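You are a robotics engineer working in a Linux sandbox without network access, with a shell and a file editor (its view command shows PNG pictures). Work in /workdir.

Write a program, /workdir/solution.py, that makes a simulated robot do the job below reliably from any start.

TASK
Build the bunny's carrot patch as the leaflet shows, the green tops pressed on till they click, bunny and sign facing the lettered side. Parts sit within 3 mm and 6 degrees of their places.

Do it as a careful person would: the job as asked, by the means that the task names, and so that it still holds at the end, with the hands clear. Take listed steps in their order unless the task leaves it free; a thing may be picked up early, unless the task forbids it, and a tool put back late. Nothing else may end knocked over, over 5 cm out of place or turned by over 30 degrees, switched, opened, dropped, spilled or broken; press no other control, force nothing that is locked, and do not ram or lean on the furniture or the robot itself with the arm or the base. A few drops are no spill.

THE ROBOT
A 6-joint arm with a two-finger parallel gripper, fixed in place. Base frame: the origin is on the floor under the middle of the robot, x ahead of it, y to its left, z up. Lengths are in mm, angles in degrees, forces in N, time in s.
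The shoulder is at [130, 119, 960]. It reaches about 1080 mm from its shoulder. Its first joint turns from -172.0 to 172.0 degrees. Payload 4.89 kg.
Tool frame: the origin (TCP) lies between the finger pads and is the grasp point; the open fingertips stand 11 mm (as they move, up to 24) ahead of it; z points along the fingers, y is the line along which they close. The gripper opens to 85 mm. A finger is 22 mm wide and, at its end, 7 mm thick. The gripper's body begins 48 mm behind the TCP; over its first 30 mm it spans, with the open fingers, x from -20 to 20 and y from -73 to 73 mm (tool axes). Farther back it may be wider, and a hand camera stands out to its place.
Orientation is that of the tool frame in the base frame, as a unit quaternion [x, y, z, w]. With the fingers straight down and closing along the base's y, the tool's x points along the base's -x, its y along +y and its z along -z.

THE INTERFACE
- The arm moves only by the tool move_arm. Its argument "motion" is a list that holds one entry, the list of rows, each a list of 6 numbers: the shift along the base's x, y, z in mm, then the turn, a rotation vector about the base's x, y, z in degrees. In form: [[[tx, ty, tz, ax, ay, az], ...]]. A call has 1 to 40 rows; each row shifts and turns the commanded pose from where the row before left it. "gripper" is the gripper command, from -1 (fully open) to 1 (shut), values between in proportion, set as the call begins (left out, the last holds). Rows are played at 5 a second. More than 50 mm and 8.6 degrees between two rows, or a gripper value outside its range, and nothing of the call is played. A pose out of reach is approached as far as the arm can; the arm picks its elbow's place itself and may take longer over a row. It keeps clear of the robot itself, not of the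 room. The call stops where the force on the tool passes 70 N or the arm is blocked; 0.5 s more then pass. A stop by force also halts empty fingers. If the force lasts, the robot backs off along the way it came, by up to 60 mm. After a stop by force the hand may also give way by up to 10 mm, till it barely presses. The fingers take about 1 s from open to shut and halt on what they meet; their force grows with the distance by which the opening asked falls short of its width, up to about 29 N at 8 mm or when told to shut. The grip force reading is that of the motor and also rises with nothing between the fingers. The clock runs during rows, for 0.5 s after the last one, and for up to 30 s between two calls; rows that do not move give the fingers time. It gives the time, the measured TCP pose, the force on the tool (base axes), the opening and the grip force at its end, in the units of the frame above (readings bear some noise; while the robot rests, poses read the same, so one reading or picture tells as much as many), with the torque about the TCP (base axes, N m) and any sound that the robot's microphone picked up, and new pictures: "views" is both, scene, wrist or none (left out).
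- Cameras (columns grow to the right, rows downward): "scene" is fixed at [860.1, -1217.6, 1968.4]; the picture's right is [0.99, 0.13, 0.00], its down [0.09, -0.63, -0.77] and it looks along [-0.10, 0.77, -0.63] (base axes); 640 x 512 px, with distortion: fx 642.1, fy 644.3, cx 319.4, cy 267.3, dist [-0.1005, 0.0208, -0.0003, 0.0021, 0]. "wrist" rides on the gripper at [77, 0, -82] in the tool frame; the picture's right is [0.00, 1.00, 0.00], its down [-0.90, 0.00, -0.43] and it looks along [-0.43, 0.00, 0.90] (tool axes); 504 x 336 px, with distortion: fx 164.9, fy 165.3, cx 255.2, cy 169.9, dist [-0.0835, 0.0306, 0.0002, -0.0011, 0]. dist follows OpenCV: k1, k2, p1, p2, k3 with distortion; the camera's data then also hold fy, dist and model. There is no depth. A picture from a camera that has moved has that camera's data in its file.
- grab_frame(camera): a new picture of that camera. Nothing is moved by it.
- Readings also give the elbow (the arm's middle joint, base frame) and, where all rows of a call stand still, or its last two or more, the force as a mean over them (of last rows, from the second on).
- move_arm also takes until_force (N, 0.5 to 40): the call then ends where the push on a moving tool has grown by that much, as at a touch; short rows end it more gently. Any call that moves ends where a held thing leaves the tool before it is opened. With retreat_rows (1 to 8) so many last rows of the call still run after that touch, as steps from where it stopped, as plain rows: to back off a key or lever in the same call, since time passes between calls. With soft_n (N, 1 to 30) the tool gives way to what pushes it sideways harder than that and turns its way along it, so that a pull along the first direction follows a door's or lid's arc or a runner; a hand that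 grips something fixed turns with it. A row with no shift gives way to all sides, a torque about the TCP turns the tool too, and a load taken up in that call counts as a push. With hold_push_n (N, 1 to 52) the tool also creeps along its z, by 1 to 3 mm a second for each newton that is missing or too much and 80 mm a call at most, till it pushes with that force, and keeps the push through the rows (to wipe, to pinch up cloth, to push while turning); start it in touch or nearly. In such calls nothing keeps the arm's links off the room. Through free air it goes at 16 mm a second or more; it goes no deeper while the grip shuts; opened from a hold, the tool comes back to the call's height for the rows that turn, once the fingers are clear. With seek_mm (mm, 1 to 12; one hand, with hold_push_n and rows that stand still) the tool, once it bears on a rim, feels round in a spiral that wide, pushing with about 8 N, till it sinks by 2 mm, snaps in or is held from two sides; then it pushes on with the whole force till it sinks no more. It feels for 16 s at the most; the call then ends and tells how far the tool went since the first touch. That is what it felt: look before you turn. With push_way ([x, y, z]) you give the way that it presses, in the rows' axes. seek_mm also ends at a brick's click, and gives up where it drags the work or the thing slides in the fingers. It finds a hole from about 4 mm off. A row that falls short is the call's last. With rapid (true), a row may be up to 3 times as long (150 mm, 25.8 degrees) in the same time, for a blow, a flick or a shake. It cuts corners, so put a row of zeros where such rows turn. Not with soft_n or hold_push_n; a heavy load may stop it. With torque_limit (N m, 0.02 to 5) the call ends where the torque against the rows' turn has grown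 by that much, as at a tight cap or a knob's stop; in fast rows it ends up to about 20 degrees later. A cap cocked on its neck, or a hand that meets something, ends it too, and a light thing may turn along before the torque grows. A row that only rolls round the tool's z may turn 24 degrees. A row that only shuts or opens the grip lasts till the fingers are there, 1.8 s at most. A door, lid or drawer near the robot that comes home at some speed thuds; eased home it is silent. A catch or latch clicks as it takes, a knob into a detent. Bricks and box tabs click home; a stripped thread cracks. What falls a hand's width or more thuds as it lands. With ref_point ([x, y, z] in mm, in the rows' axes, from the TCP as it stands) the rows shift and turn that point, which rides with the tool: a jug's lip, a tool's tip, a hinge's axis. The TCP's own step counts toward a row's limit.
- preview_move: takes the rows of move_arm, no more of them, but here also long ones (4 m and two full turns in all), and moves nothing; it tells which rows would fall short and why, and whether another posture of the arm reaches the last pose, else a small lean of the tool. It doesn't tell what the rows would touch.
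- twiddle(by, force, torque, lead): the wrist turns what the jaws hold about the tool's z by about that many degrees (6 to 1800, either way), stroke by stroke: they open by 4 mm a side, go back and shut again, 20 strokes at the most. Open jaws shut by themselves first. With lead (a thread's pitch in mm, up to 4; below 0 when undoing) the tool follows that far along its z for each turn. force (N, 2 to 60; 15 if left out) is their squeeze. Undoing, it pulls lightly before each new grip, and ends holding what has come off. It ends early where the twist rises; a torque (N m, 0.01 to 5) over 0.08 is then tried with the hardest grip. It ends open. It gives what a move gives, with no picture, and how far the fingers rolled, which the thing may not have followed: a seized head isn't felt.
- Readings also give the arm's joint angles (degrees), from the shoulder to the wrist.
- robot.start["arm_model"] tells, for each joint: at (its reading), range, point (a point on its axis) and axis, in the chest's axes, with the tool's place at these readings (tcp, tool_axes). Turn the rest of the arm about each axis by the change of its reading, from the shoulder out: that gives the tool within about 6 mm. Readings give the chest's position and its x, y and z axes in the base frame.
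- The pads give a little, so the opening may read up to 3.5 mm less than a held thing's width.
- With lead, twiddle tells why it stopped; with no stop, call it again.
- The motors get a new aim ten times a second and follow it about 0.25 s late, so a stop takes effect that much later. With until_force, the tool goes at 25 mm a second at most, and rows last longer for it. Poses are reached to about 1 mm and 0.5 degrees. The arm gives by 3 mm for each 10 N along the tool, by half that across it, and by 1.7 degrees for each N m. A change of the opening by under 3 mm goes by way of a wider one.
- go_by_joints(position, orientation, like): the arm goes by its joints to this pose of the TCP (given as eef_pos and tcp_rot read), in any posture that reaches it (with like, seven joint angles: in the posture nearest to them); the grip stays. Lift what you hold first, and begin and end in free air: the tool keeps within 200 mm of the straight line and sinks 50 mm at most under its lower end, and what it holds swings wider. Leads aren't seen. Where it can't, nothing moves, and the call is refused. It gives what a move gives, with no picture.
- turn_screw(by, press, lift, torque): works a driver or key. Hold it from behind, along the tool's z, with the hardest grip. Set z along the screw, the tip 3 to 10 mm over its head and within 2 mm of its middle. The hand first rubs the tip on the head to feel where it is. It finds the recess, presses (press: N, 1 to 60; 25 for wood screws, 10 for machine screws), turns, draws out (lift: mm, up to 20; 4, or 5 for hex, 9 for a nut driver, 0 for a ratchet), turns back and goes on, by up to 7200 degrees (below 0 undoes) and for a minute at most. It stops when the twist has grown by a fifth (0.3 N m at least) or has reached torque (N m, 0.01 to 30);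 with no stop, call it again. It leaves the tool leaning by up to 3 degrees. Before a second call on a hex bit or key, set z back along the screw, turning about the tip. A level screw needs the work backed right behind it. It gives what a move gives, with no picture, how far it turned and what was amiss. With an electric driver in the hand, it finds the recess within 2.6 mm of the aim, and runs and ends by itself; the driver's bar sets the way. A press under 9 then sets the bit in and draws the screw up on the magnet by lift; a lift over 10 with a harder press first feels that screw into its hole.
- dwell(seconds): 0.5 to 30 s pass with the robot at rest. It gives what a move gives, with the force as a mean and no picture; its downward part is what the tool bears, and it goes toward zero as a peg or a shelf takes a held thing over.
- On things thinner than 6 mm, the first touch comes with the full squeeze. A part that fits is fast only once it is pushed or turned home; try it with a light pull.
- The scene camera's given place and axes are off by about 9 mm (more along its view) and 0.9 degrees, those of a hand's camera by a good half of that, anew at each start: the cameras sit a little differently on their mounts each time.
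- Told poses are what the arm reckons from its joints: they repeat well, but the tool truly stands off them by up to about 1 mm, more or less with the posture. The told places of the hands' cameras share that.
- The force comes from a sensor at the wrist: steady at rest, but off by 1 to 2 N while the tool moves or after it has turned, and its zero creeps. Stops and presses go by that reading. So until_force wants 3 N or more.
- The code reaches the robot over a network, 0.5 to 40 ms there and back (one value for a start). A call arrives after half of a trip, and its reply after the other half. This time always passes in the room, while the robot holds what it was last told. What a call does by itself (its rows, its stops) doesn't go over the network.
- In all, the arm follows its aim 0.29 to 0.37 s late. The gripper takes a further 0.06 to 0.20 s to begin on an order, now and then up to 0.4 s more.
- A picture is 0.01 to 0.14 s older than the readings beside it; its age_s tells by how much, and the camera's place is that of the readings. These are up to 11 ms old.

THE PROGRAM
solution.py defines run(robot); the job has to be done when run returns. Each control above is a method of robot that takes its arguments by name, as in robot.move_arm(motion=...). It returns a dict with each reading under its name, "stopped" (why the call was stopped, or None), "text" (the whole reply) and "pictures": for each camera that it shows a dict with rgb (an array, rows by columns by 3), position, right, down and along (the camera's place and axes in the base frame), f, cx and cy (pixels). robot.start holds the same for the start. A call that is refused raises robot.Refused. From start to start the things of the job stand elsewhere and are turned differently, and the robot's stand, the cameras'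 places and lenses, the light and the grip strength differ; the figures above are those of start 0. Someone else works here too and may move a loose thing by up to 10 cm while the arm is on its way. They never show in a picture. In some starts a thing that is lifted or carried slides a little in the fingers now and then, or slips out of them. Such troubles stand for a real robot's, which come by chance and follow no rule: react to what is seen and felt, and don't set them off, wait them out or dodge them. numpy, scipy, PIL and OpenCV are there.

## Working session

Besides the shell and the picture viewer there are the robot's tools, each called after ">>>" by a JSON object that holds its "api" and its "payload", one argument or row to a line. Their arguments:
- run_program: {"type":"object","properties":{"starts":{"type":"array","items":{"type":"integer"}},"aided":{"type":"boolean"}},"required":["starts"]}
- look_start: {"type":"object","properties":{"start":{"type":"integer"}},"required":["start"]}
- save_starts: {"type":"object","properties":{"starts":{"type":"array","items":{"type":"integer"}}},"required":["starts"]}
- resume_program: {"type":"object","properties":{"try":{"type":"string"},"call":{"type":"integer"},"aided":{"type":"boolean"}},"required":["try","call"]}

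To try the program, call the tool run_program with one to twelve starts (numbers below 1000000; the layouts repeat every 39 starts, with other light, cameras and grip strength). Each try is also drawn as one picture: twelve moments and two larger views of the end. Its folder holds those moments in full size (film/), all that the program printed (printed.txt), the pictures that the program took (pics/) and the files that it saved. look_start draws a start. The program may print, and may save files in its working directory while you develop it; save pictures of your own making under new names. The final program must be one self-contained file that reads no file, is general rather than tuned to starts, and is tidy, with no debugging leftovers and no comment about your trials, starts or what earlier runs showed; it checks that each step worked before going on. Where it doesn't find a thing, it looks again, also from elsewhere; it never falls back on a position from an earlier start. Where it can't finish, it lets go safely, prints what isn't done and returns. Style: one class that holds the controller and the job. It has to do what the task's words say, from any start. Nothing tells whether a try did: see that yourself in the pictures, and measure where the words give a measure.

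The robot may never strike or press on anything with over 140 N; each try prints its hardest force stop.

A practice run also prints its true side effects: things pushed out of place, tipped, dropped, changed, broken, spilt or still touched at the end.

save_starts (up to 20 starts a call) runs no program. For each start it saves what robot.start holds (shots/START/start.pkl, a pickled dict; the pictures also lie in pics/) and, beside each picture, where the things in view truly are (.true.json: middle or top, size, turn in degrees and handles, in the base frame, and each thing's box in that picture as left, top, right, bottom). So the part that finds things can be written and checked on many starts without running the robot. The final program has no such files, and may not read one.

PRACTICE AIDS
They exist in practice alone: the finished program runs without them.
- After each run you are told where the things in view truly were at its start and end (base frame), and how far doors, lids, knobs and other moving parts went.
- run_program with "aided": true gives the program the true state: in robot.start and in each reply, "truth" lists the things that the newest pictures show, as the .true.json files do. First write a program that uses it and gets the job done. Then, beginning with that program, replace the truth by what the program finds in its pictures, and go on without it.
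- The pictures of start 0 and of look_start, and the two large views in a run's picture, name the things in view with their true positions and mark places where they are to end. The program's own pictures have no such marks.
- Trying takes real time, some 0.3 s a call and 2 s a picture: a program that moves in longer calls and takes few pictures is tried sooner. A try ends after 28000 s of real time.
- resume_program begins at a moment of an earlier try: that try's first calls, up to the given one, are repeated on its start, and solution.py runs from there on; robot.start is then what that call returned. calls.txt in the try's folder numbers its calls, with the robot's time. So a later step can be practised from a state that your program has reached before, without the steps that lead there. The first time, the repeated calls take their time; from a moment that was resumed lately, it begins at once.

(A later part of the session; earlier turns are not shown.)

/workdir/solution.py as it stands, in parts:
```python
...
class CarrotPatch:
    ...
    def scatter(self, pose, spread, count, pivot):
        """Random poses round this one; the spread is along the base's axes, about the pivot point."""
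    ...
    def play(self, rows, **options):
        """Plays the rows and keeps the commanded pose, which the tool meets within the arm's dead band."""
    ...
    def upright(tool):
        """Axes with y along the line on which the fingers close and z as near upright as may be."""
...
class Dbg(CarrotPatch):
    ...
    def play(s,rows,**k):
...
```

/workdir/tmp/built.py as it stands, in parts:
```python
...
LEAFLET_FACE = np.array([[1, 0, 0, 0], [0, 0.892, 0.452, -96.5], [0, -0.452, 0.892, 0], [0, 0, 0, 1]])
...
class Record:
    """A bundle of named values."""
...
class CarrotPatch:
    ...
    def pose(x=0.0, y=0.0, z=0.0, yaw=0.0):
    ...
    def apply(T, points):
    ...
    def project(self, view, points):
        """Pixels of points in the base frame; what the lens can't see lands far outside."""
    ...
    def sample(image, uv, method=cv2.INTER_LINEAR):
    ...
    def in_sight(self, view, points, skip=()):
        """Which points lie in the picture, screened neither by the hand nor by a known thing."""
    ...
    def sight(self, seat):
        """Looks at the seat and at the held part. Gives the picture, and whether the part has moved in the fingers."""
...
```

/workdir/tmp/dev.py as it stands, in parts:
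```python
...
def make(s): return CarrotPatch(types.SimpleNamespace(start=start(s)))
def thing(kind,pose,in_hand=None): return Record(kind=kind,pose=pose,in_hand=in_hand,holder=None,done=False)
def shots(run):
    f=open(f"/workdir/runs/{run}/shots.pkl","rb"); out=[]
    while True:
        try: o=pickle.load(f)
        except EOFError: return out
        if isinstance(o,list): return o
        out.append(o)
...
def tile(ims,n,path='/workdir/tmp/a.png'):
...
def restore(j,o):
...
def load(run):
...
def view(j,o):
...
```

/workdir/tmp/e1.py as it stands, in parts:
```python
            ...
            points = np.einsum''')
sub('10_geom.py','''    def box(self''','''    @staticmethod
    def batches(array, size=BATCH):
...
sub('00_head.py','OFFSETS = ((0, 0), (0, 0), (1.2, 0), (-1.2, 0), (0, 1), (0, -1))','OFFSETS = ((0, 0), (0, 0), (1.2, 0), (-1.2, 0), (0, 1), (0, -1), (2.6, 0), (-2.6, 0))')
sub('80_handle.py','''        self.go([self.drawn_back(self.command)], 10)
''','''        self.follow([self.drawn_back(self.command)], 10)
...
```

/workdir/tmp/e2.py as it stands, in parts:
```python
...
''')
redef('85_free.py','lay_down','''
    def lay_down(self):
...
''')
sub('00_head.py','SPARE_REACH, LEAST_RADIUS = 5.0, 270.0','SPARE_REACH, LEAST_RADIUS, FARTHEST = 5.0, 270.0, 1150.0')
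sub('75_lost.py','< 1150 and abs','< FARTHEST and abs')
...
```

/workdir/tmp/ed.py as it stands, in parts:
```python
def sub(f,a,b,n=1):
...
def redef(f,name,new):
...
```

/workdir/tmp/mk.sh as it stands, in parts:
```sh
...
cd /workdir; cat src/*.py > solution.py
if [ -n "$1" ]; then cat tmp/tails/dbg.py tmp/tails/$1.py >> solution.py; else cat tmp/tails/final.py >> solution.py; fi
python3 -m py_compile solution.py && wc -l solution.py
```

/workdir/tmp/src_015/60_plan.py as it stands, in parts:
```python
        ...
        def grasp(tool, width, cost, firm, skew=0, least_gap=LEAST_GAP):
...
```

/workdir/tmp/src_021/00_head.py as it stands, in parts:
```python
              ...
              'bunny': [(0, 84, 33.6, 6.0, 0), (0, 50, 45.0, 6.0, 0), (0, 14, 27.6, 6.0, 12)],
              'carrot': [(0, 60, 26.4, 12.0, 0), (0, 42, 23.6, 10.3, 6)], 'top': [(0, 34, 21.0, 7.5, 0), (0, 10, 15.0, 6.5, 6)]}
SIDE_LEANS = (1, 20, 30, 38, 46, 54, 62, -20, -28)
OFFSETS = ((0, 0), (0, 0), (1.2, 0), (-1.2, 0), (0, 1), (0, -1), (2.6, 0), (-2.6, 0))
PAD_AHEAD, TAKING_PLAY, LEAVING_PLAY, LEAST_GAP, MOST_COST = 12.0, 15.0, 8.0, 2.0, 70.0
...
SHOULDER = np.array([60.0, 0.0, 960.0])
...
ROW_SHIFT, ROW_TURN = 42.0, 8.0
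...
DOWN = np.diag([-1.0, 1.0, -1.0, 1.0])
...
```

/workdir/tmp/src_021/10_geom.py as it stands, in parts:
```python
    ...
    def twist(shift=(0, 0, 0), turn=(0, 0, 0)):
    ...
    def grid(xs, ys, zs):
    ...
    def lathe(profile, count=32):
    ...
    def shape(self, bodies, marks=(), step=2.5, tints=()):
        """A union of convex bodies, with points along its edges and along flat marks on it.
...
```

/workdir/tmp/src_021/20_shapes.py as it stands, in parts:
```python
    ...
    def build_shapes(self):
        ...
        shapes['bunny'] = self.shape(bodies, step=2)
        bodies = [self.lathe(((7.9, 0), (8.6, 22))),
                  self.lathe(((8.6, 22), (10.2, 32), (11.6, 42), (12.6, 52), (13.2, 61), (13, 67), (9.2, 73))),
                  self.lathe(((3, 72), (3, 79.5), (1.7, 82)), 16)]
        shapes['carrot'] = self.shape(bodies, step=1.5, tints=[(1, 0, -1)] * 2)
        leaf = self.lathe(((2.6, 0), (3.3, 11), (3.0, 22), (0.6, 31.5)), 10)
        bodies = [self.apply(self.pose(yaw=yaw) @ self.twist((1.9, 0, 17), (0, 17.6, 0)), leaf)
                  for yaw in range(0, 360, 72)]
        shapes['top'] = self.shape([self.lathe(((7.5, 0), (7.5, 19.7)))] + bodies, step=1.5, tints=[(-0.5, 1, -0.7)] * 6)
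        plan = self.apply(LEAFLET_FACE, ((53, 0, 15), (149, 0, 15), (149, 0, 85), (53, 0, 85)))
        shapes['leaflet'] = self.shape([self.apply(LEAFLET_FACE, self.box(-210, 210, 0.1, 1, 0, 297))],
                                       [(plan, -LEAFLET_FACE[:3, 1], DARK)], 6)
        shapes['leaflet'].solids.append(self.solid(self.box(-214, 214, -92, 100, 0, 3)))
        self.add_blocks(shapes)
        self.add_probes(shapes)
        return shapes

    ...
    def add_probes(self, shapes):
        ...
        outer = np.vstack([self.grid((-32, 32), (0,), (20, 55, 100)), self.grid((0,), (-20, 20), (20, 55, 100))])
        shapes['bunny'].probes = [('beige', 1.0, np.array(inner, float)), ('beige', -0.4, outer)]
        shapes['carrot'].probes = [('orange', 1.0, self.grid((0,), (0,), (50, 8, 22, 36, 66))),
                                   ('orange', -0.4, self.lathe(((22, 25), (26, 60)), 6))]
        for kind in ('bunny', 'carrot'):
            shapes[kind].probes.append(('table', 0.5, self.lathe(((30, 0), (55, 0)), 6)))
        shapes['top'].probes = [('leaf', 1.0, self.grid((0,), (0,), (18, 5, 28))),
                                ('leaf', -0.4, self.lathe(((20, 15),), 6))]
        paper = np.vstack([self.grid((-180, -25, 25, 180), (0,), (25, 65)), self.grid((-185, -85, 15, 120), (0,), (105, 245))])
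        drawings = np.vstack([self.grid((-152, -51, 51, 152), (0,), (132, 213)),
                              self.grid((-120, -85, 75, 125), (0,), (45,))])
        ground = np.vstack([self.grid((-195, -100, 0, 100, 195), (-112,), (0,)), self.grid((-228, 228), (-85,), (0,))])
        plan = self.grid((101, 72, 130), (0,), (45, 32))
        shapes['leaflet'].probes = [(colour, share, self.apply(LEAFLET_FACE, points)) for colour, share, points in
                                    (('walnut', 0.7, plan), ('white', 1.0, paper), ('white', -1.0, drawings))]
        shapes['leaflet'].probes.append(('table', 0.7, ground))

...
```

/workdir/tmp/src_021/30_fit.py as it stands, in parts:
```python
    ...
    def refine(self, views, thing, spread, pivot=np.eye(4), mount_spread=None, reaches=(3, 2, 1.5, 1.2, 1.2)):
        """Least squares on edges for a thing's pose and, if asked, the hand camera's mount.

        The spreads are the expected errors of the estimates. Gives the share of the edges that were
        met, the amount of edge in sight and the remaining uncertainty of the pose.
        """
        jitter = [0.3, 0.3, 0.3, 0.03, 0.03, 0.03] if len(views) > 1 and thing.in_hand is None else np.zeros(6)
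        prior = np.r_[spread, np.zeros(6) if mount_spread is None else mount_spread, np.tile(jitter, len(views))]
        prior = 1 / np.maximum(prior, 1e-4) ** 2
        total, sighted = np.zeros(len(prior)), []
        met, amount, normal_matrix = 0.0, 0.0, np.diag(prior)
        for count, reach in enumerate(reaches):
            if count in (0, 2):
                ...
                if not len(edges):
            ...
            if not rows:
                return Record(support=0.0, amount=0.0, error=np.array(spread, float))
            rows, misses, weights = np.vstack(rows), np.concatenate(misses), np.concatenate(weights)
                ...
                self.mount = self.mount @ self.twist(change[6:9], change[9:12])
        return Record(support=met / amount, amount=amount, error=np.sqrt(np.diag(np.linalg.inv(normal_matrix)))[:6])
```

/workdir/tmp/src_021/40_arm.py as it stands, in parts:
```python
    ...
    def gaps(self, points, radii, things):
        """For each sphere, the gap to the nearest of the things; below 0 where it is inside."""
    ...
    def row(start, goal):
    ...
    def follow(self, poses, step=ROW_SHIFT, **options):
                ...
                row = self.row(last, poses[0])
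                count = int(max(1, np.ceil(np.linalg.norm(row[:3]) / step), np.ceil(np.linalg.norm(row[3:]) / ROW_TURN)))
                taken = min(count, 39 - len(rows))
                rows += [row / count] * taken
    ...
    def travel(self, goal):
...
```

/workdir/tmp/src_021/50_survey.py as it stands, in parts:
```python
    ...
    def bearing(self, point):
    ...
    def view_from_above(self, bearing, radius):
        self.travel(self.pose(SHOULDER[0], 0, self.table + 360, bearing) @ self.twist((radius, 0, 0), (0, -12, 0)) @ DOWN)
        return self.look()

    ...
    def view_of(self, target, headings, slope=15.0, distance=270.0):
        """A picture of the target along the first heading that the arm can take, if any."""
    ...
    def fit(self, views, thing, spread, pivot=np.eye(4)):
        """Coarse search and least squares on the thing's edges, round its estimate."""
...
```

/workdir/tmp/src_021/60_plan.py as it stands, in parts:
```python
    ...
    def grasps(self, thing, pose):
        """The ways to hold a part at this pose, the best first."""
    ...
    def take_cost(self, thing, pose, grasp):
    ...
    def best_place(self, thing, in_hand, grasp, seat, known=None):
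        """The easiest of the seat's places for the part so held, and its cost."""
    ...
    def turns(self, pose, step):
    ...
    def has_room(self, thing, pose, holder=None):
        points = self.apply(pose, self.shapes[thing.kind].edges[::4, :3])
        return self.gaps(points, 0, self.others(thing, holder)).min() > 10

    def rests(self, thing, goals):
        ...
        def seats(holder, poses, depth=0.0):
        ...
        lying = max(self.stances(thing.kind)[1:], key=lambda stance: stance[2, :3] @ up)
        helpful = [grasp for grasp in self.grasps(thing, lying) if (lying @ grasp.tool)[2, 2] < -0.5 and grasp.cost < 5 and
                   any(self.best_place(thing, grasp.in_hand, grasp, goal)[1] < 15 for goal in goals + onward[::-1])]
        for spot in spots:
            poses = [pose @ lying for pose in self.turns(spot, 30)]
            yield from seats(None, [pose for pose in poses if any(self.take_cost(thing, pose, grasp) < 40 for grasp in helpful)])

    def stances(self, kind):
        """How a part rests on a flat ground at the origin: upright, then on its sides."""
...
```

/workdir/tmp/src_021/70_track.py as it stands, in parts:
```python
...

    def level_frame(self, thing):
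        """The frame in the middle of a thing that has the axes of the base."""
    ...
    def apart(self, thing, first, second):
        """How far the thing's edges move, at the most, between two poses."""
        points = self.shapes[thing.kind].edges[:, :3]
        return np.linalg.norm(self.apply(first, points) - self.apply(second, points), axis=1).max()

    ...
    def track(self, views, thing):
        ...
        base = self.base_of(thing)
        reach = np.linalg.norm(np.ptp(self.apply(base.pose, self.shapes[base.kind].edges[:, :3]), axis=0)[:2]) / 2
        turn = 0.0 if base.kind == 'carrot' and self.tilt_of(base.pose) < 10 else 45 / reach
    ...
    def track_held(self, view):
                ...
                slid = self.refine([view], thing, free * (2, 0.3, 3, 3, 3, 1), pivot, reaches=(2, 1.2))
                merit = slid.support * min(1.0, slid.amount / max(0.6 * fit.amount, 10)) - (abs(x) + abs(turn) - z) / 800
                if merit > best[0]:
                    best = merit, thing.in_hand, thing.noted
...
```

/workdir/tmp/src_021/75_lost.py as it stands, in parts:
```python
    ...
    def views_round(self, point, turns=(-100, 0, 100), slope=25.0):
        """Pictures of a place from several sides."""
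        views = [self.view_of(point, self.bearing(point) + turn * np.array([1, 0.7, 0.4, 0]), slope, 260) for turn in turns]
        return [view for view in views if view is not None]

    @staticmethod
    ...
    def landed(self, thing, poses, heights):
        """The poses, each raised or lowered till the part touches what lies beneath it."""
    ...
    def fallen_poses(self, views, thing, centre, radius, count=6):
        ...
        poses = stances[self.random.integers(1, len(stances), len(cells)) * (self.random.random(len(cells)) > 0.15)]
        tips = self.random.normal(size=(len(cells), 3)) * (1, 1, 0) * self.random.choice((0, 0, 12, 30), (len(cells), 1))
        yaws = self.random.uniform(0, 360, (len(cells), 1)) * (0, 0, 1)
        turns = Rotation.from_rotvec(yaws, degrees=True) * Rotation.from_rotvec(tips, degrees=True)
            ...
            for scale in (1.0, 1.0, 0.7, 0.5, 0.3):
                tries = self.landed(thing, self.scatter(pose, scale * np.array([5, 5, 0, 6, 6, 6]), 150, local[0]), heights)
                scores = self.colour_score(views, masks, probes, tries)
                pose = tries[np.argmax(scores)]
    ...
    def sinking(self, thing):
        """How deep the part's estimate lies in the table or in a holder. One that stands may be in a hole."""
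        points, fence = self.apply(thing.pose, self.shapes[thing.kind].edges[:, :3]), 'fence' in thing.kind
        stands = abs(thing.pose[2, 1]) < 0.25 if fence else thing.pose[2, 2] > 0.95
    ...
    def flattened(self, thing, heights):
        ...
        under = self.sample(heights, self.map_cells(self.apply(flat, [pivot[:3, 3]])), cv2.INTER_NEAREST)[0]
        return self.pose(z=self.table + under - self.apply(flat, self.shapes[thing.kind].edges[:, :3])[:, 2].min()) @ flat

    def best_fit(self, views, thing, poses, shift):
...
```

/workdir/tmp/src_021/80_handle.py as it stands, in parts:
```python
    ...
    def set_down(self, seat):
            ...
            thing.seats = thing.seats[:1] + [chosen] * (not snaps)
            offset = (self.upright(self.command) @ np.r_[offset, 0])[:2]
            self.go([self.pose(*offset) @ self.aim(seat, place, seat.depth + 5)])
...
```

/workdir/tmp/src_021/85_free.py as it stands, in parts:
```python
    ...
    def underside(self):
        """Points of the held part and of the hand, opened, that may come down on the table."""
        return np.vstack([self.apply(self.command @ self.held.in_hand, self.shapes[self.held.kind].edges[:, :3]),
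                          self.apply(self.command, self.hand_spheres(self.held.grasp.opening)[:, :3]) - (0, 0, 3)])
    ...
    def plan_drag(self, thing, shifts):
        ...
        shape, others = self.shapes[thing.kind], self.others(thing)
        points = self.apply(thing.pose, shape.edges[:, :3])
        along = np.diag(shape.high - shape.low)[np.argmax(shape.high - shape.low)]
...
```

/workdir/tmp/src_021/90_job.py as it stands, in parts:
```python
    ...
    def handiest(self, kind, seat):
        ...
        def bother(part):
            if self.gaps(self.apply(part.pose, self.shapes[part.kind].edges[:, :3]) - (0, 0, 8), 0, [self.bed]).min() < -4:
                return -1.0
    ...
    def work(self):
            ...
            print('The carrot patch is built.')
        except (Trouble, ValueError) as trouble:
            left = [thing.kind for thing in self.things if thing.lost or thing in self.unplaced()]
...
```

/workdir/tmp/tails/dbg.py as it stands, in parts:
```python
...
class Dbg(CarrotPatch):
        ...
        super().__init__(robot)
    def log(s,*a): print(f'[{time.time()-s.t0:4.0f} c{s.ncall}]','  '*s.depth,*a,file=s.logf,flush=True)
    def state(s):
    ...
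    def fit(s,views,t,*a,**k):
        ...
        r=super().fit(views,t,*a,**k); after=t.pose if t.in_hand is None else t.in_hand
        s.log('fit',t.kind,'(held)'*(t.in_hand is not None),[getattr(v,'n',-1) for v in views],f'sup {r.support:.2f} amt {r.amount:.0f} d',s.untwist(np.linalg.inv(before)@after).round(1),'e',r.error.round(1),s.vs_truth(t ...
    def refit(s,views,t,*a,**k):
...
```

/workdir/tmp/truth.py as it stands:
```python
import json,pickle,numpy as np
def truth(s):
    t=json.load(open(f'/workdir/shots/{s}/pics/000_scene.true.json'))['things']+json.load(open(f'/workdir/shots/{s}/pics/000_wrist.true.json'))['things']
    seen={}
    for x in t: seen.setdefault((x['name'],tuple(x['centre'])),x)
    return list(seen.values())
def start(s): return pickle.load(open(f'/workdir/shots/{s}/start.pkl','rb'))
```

```bash
cd /workdir; cat > tmp/t55.py <<'EOF'
from dev import *
ims=[]
for d in sorted(glob.glob('/workdir/runs/018_*')+glob.glob('/workdir/runs/021_*')):
    run=d.split('/')[-1]; f=open(d+'/shots.pkl','rb'); S=[pickle.load(f) for _ in range(20)]
    j=make(int(run.split('start')[1])%39); restore(j,S[-1]); L=j.leaflet
    u,w=np.meshgrid(np.linspace(-215,215,380),np.linspace(300,-3,270)); P=j.apply(L.pose@LEAFLET_FACE,np.stack([u,0*u,w],-1))
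    best=None
    for o in S:
        v=view(j,o); pts=P[::27,::38].reshape(-1,3); seen=j.in_sight(v,pts,[L]).mean()
        area=cv2.contourArea(j.project(v,P[[0,0,-1,-1],[0,-1,-1,0]]).clip(-50,550).astype(np.float32))
        sc=seen**4*area
        if best is None or sc>best[0]: best=sc,v
    v=best[1]; im=j.sample(v.rgb,j.project(v,P),cv2.INTER_CUBIC); im=np.clip(im/np.percentile(im,95)*245,0,255).astype(np.uint8)[...,::-1].copy()
    cv2.putText(im,run[9:],(4,262),0,0.6,(0,0,255),2); ims.append(im)
tile(ims,5)
EOF
python3 tmp/t55.py
```

```text
(no output)
```

View /workdir/tmp/a.png

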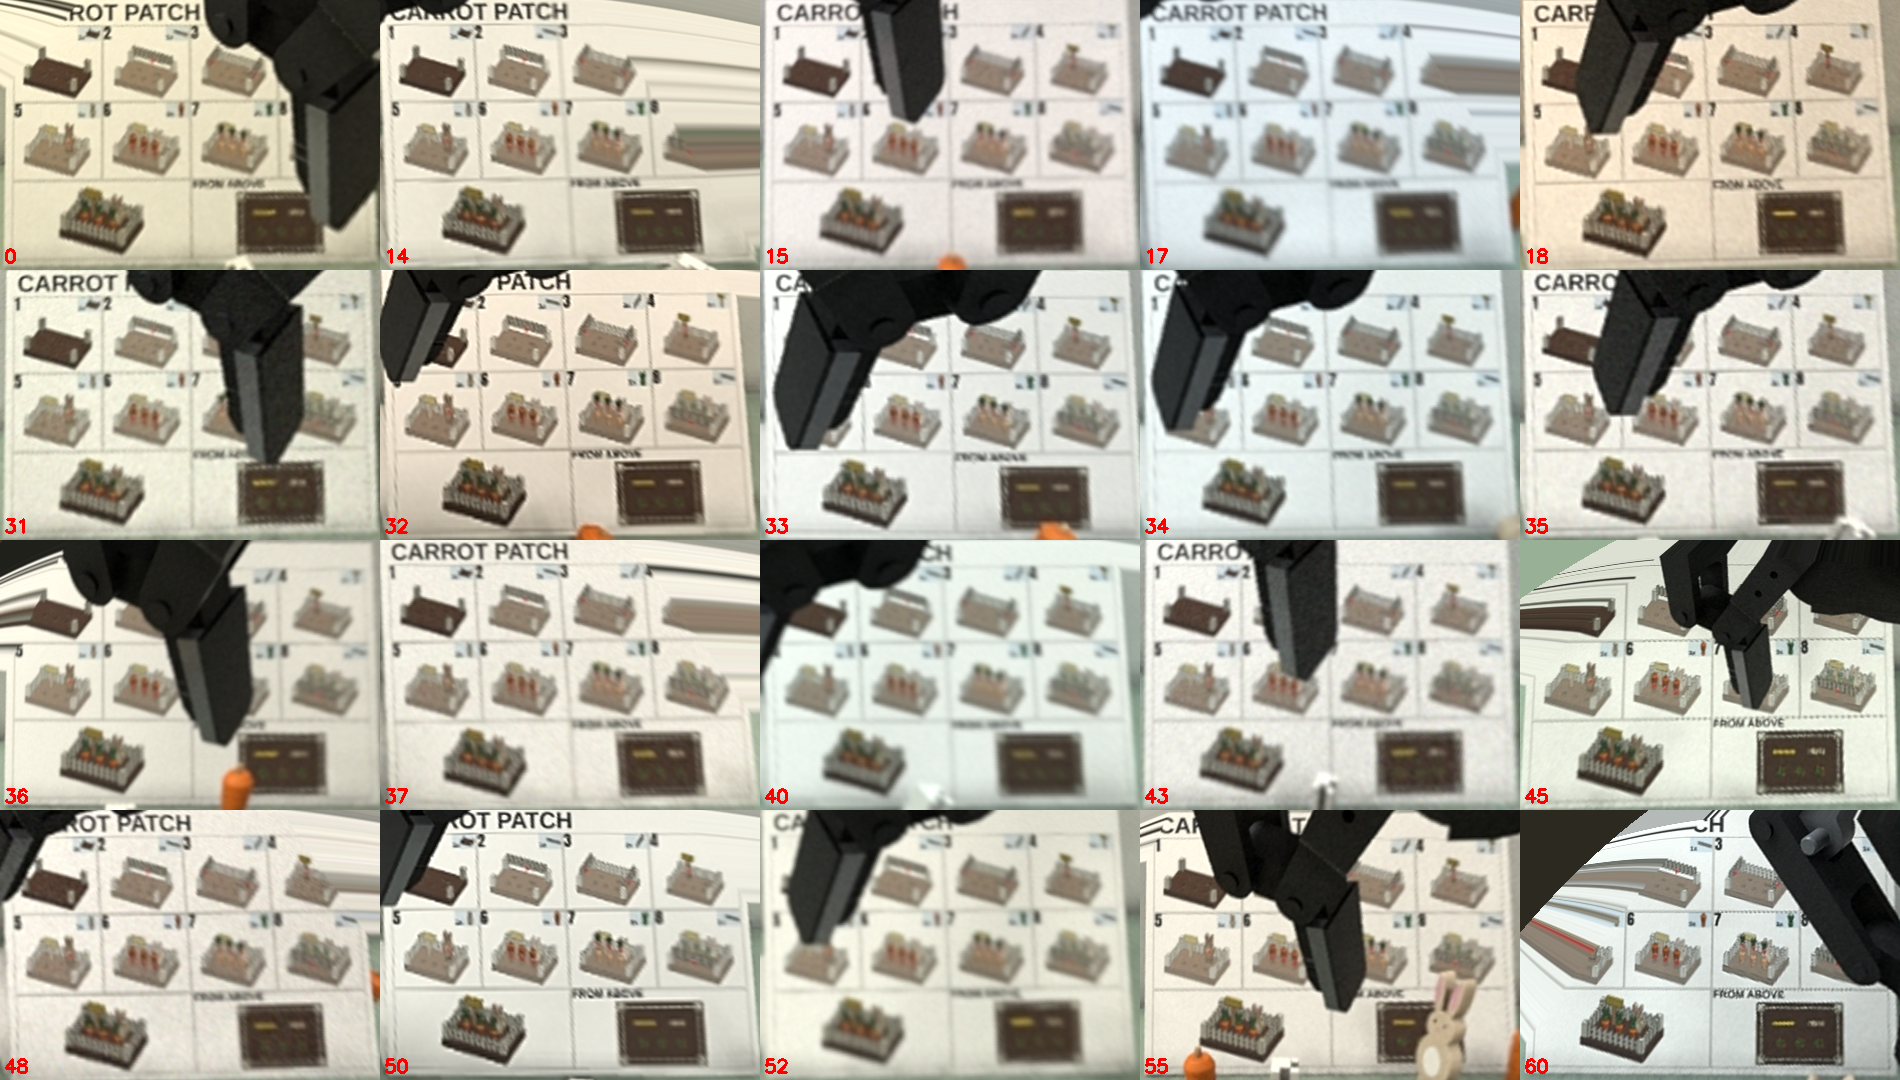

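```bash
cd /workdir; cat > tmp/e4.py <<'EOF'
from ed import *
sub('00_head.py','OFFSETS = ((0, 0), (0, 0), (1.2, 0), (-1.2, 0), (0, 1), (0, -1), (2.6, 0), (-2.6, 0))','''
# Where to feel for a hole that was missed: along the pads and across them. A carrot has twice the play.
OFFSETS = ((0, 0), (0, 0), (1.2, 0), (-1.2, 0), (0, 1.1), (0, -1.1), (2.4, 0), (-2.4, 0))''')
sub('80_handle.py','''offset = (self.upright(self.command) @ np.r_[offset, 0])[:2]''','''offset = (self.upright(self.command) @ np.r_[offset, 0])[:2] * (2 if thing.kind == 'carrot' else 1)''')
EOF
cd tmp; python3 e4.py; cd ..; tmp/mk.sh; awk 'length>120{print FILENAME":"FNR": "length}' src/*.py; python3 - <<'EOF'
import re,ast
s=open('/workdir/solution.py').read(); t=ast.parse(s)
names=[n.name for n in ast.walk(t) if isinstance(n,ast.FunctionDef)]+[x.id for n in t.body if isinstance(n,ast.Assign) for x in ast.walk(n.targets[0]) if isinstance(x,ast.Name)]
print([n for n in names if len(re.findall(r'\b'+n+r'\b',s))<2])
print([a for a in set(re.findall(r'self\.(\w+) =',s)) if len(re.findall(r'\.'+a+r'\b',s))<2])
EOF
python3 -m pyflakes solution.py 2>&1 | head; python3 -m pycodestyle --max-line-length=120 solution.py 2>&1 | head
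```

```text
2113 solution.py
src/00_head.py:46: 128
src/20_shapes.py:41: 121
src/20_shapes.py:96: 127
src/40_arm.py:206: 121
src/50_survey.py:16: 122
src/60_plan.py:167: 123
src/60_plan.py:171: 129
src/70_track.py:110: 121
src/75_lost.py:6: 124
src/75_lost.py:47: 121
src/75_lost.py:56: 124
src/75_lost.py:95: 122
src/90_job.py:54: 123
['wrap']
[]
python3.13: No module named pyflakes
python3.13: No module named pycodestyle
```

```bash
cd /workdir; cat > tmp/e5.py <<'EOF'
from ed import *
sub('00_head.py',"""(0, 42, 23.6, 10.3, 6)], 'top':""","""(0, 42, 23.6, 10.3, 6)],
              'top':""")
sub('20_shapes.py',"""        shapes['top'] = self.shape([self.lathe(((7.5, 0), (7.5, 19.7)))] + bodies, step=1.5, tints=[(-0.5, 1, -0.7)] * 6)
""","""        bodies.insert(0, self.lathe(((7.5, 0), (7.5, 19.7))))
        shapes['top'] = self.shape(bodies, step=1.5, tints=[(-0.5, 1, -0.7)] * 6)
""")
sub('20_shapes.py',"""(25, 65)), self.grid((-185""","""(25, 65)),
                           self.grid((-185""")
sub('40_arm.py',"""                count = int(max(1, np.ceil(np.linalg.norm(row[:3]) / step), np.ceil(np.linalg.norm(row[3:]) / ROW_TURN)))
""","""                count = int(np.ceil(max(1, np.linalg.norm(row[:3]) / step, np.linalg.norm(row[3:]) / ROW_TURN)))
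""")
sub('50_survey.py',"""        self.travel(self.pose(SHOULDER[0], 0, self.table + 360, bearing) @ self.twist((radius, 0, 0), (0, -12, 0)) @ DOWN)
""","""        axis = self.pose(SHOULDER[0], 0, self.table + 360, bearing)
        self.travel(axis @ self.twist((radius, 0, 0), (0, -12, 0)) @ DOWN)
""")
sub('60_plan.py',"""        helpful = [grasp for grasp in self.grasps(thing, lying) if (lying @ grasp.tool)[2, 2] < -0.5 and grasp.cost < 5 and
                   any(self.best_place(thing, grasp.in_hand, grasp, goal)[1] < 15 for goal in goals + onward[::-1])]
        for spot in spots:
            poses = [pose @ lying for pose in self.turns(spot, 30)]
            yield from seats(None, [pose for pose in poses if any(self.take_cost(thing, pose, grasp) < 40 for grasp in helpful)])
""","""        helpful = [grasp for grasp in self.grasps(thing, lying)
                   if (lying @ grasp.tool)[2, 2] < -0.5 and grasp.cost < 5 and
                   any(self.best_place(thing, grasp.in_hand, grasp, goal)[1] < 15 for goal in goals + onward[::-1])]
        for spot in spots:
            yield from seats(None, [pose for pose in self.turns(spot, 30) @ lying
                                    if any(self.take_cost(thing, pose, grasp) < 40 for grasp in helpful)])
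""")
sub('70_track.py',"""                merit = slid.support * min(1.0, slid.amount / max(0.6 * fit.amount, 10)) - (abs(x) + abs(turn) - z) / 800
""","""                share = min(1.0, slid.amount / max(0.6 * fit.amount, 10))
                merit = slid.support * share - (abs(x) + abs(turn) - z) / 800
""")
sub('75_lost.py',"""        views = [self.view_of(point, self.bearing(point) + turn * np.array([1, 0.7, 0.4, 0]), slope, 260) for turn in turns]
""","""        views = [self.view_of(point, self.bearing(point) + turn * np.array([1, 0.7, 0.4, 0]), slope, 260)
                 for turn in turns]
""")
sub('75_lost.py',"""        tips = self.random.normal(size=(len(cells), 3)) * (1, 1, 0) * self.random.choice((0, 0, 12, 30), (len(cells), 1))
""","""        tips = self.random.normal(size=cells.shape) * (1, 1, 0) * self.random.choice((0, 0, 12, 30), (len(cells), 1))
""")
sub('75_lost.py',"""                tries = self.landed(thing, self.scatter(pose, scale * np.array([5, 5, 0, 6, 6, 6]), 150, local[0]), heights)
""","""                tries = self.scatter(pose, scale * np.array([5, 5, 0, 6, 6, 6]), 150, local[0])
                tries = self.landed(thing, tries, heights)
""")
sub('75_lost.py',"""        return self.pose(z=self.table + under - self.apply(flat, self.shapes[thing.kind].edges[:, :3])[:, 2].min()) @ flat
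""","""        return self.pose(z=self.table + under - self.points_of(thing, flat)[:, 2].min()) @ flat
""")
sub('70_track.py','''    def level_frame(self''','''    def points_of(self, thing, pose=None):
        """Points along a thing's edges, at its estimate or at another pose."""
        return self.apply(thing.pose if pose is None else pose, self.shapes[thing.kind].edges[:, :3])

    def level_frame(self''')
sub('70_track.py','''        points = self.shapes[thing.kind].edges[:, :3]
        return np.linalg.norm(self.apply(first, points) - self.apply(second, points), axis=1).max()''','''        return np.linalg.norm(self.points_of(thing, first) - self.points_of(thing, second), axis=1).max()''')
sub('70_track.py',"np.ptp(self.apply(base.pose, self.shapes[base.kind].edges[:, :3]), axis=0)","np.ptp(self.points_of(base), axis=0)")
sub('75_lost.py',"self.apply(thing.pose, self.shapes[thing.kind].edges[:, :3])","self.points_of(thing)",0)
sub('85_free.py',"self.apply(thing.pose, self.shapes[thing.kind].edges[:, :3])","self.points_of(thing)",0)
sub('85_free.py',"self.apply(self.command @ self.held.in_hand, self.shapes[self.held.kind].edges[:, :3])","self.points_of(self.held, self.command @ self.held.in_hand)",0)
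sub('85_free.py',"points = self.apply(thing.pose, shape.edges[:, :3])","points = self.points_of(thing)",0)
sub('90_job.py',"self.apply(part.pose, self.shapes[part.kind].edges[:, :3])","self.points_of(part)",0)
sub('60_plan.py',"""        points = self.apply(pose, self.shapes[thing.kind].edges[::4, :3])
        return self.gaps(points, 0,""","""        return self.gaps(self.points_of(thing, pose)[::4], 0,""")
sub('90_job.py',"except (Trouble, ValueError) as trouble:","except Exception as trouble:")
redef('10_geom.py','wrap','')
sub('tmp/tails/dbg.py',"    def log(s","    wrap=staticmethod(lambda a:(a+180.)%360-180)\n    def log(s")
EOF
cd tmp; python3 e5.py; cd ..; head -3 src/10_geom.py src/30_fit.py src/40_arm.py src/50_survey.py; for f in 10_geom 30_fit 40_arm 50_survey; do sed -i '1i\\' src/$f.py; done; tmp/mk.sh; awk 'length>120{print FILENAME":"FNR": "length}' src/*.py; grep -n -B2 -A2 '# -----' solution.py | grep -v '# ----' | grep -v '^[0-9]*-$' | grep -v '^--' | cut -c1-100
```

```text
==> src/10_geom.py <==
    # ------------------------------------------------------------------ poses and solids

    @staticmethod

==> src/30_fit.py <==
    # ------------------------------------------------------------------ pictures

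    def make_view(self, reply):

==> src/40_arm.py <==
    # ------------------------------------------------------------------ the arm

    @staticmethod

==> src/50_survey.py <==
    # ------------------------------------------------------------------ the survey

    def new_thing(self, kind, pose=np.eye(4), holder=None, depth=0.0):
2122 solution.py
110-        self.mount = self.told_mount.copy()
114-    @staticmethod
235-                result[near] = enter < leave
236-        return result
239-    def build_shapes(self):
367-    def make_view(self, reply):
608-        return Record(support=met / amount, amount=amount, error=np.sqrt(np.diag(np.linalg.inv(n
612-    @staticmethod
709-        return sorted(found, key=lambda entry: -entry[0])
713-    @staticmethod
869-        return best
873-    def tool(self):
953-        return self.make_view(self.robot.grab_frame(camera='wrist'))
957-    def new_thing(self, kind, pose=np.eye(4), holder=None, depth=0.0):
1145-                self.search(thing)
1149-    def new_grasp(self, tool, width, cost, firm=False, skew=0, least_gap=LEAST_GAP, play=TAKING
1325-        return stances
1329-    def base_of(self, thing):
1495-        thing.front_known = abs(vote) > 0.2
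1499-    def views_round(self, point, turns=(-100, 0, 100), slope=25.0):
1712-            self.excused.append(thing)
1716-    def way_down(self, goal):
1848-                                                   for place in seat.places)
1852-    def pinches(self, thing, count=40000):
1986-            self.drag(thing, self.slides(thing, pinches))
1990-    def carry(self, thing, seat):
```

```bash
cd /workdir; cat > tmp/e6.py <<'EOF'
from ed import *
sub('30_fit.py',"return Record(support=0.0, amount=0.0, error=np.array(spread, float))","return Record(support=0.0, amount=0.0)")
sub('30_fit.py',", error=np.sqrt(np.diag(np.linalg.inv(normal_matrix)))[:6])",")")
sub('30_fit.py',"met, amount, normal_matrix = 0.0, 0.0, np.diag(prior)","met, amount = 0.0, 0.0")
sub('30_fit.py',"""        met, the amount of edge in sight and the remaining uncertainty of the pose.""","""        met (support) and the amount of edge in sight.""")
sub('tmp/tails/dbg.py',"'e',r.error.round(1),","")
sub('tmp/tails/dbg.py',"        s.log('fit',t.kind,'(held)'","        if views: s.log('fit',t.kind,'(held)'")
EOF
cd tmp; python3 e6.py; cd ..; tmp/mk.sh drops; cp -r src tmp/src_022; free -m | head -2
```

```text
2240 solution.py
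               total        used        free      shared  buff/cache   available
Mem:            3984         372        3052          13         800        3612
```

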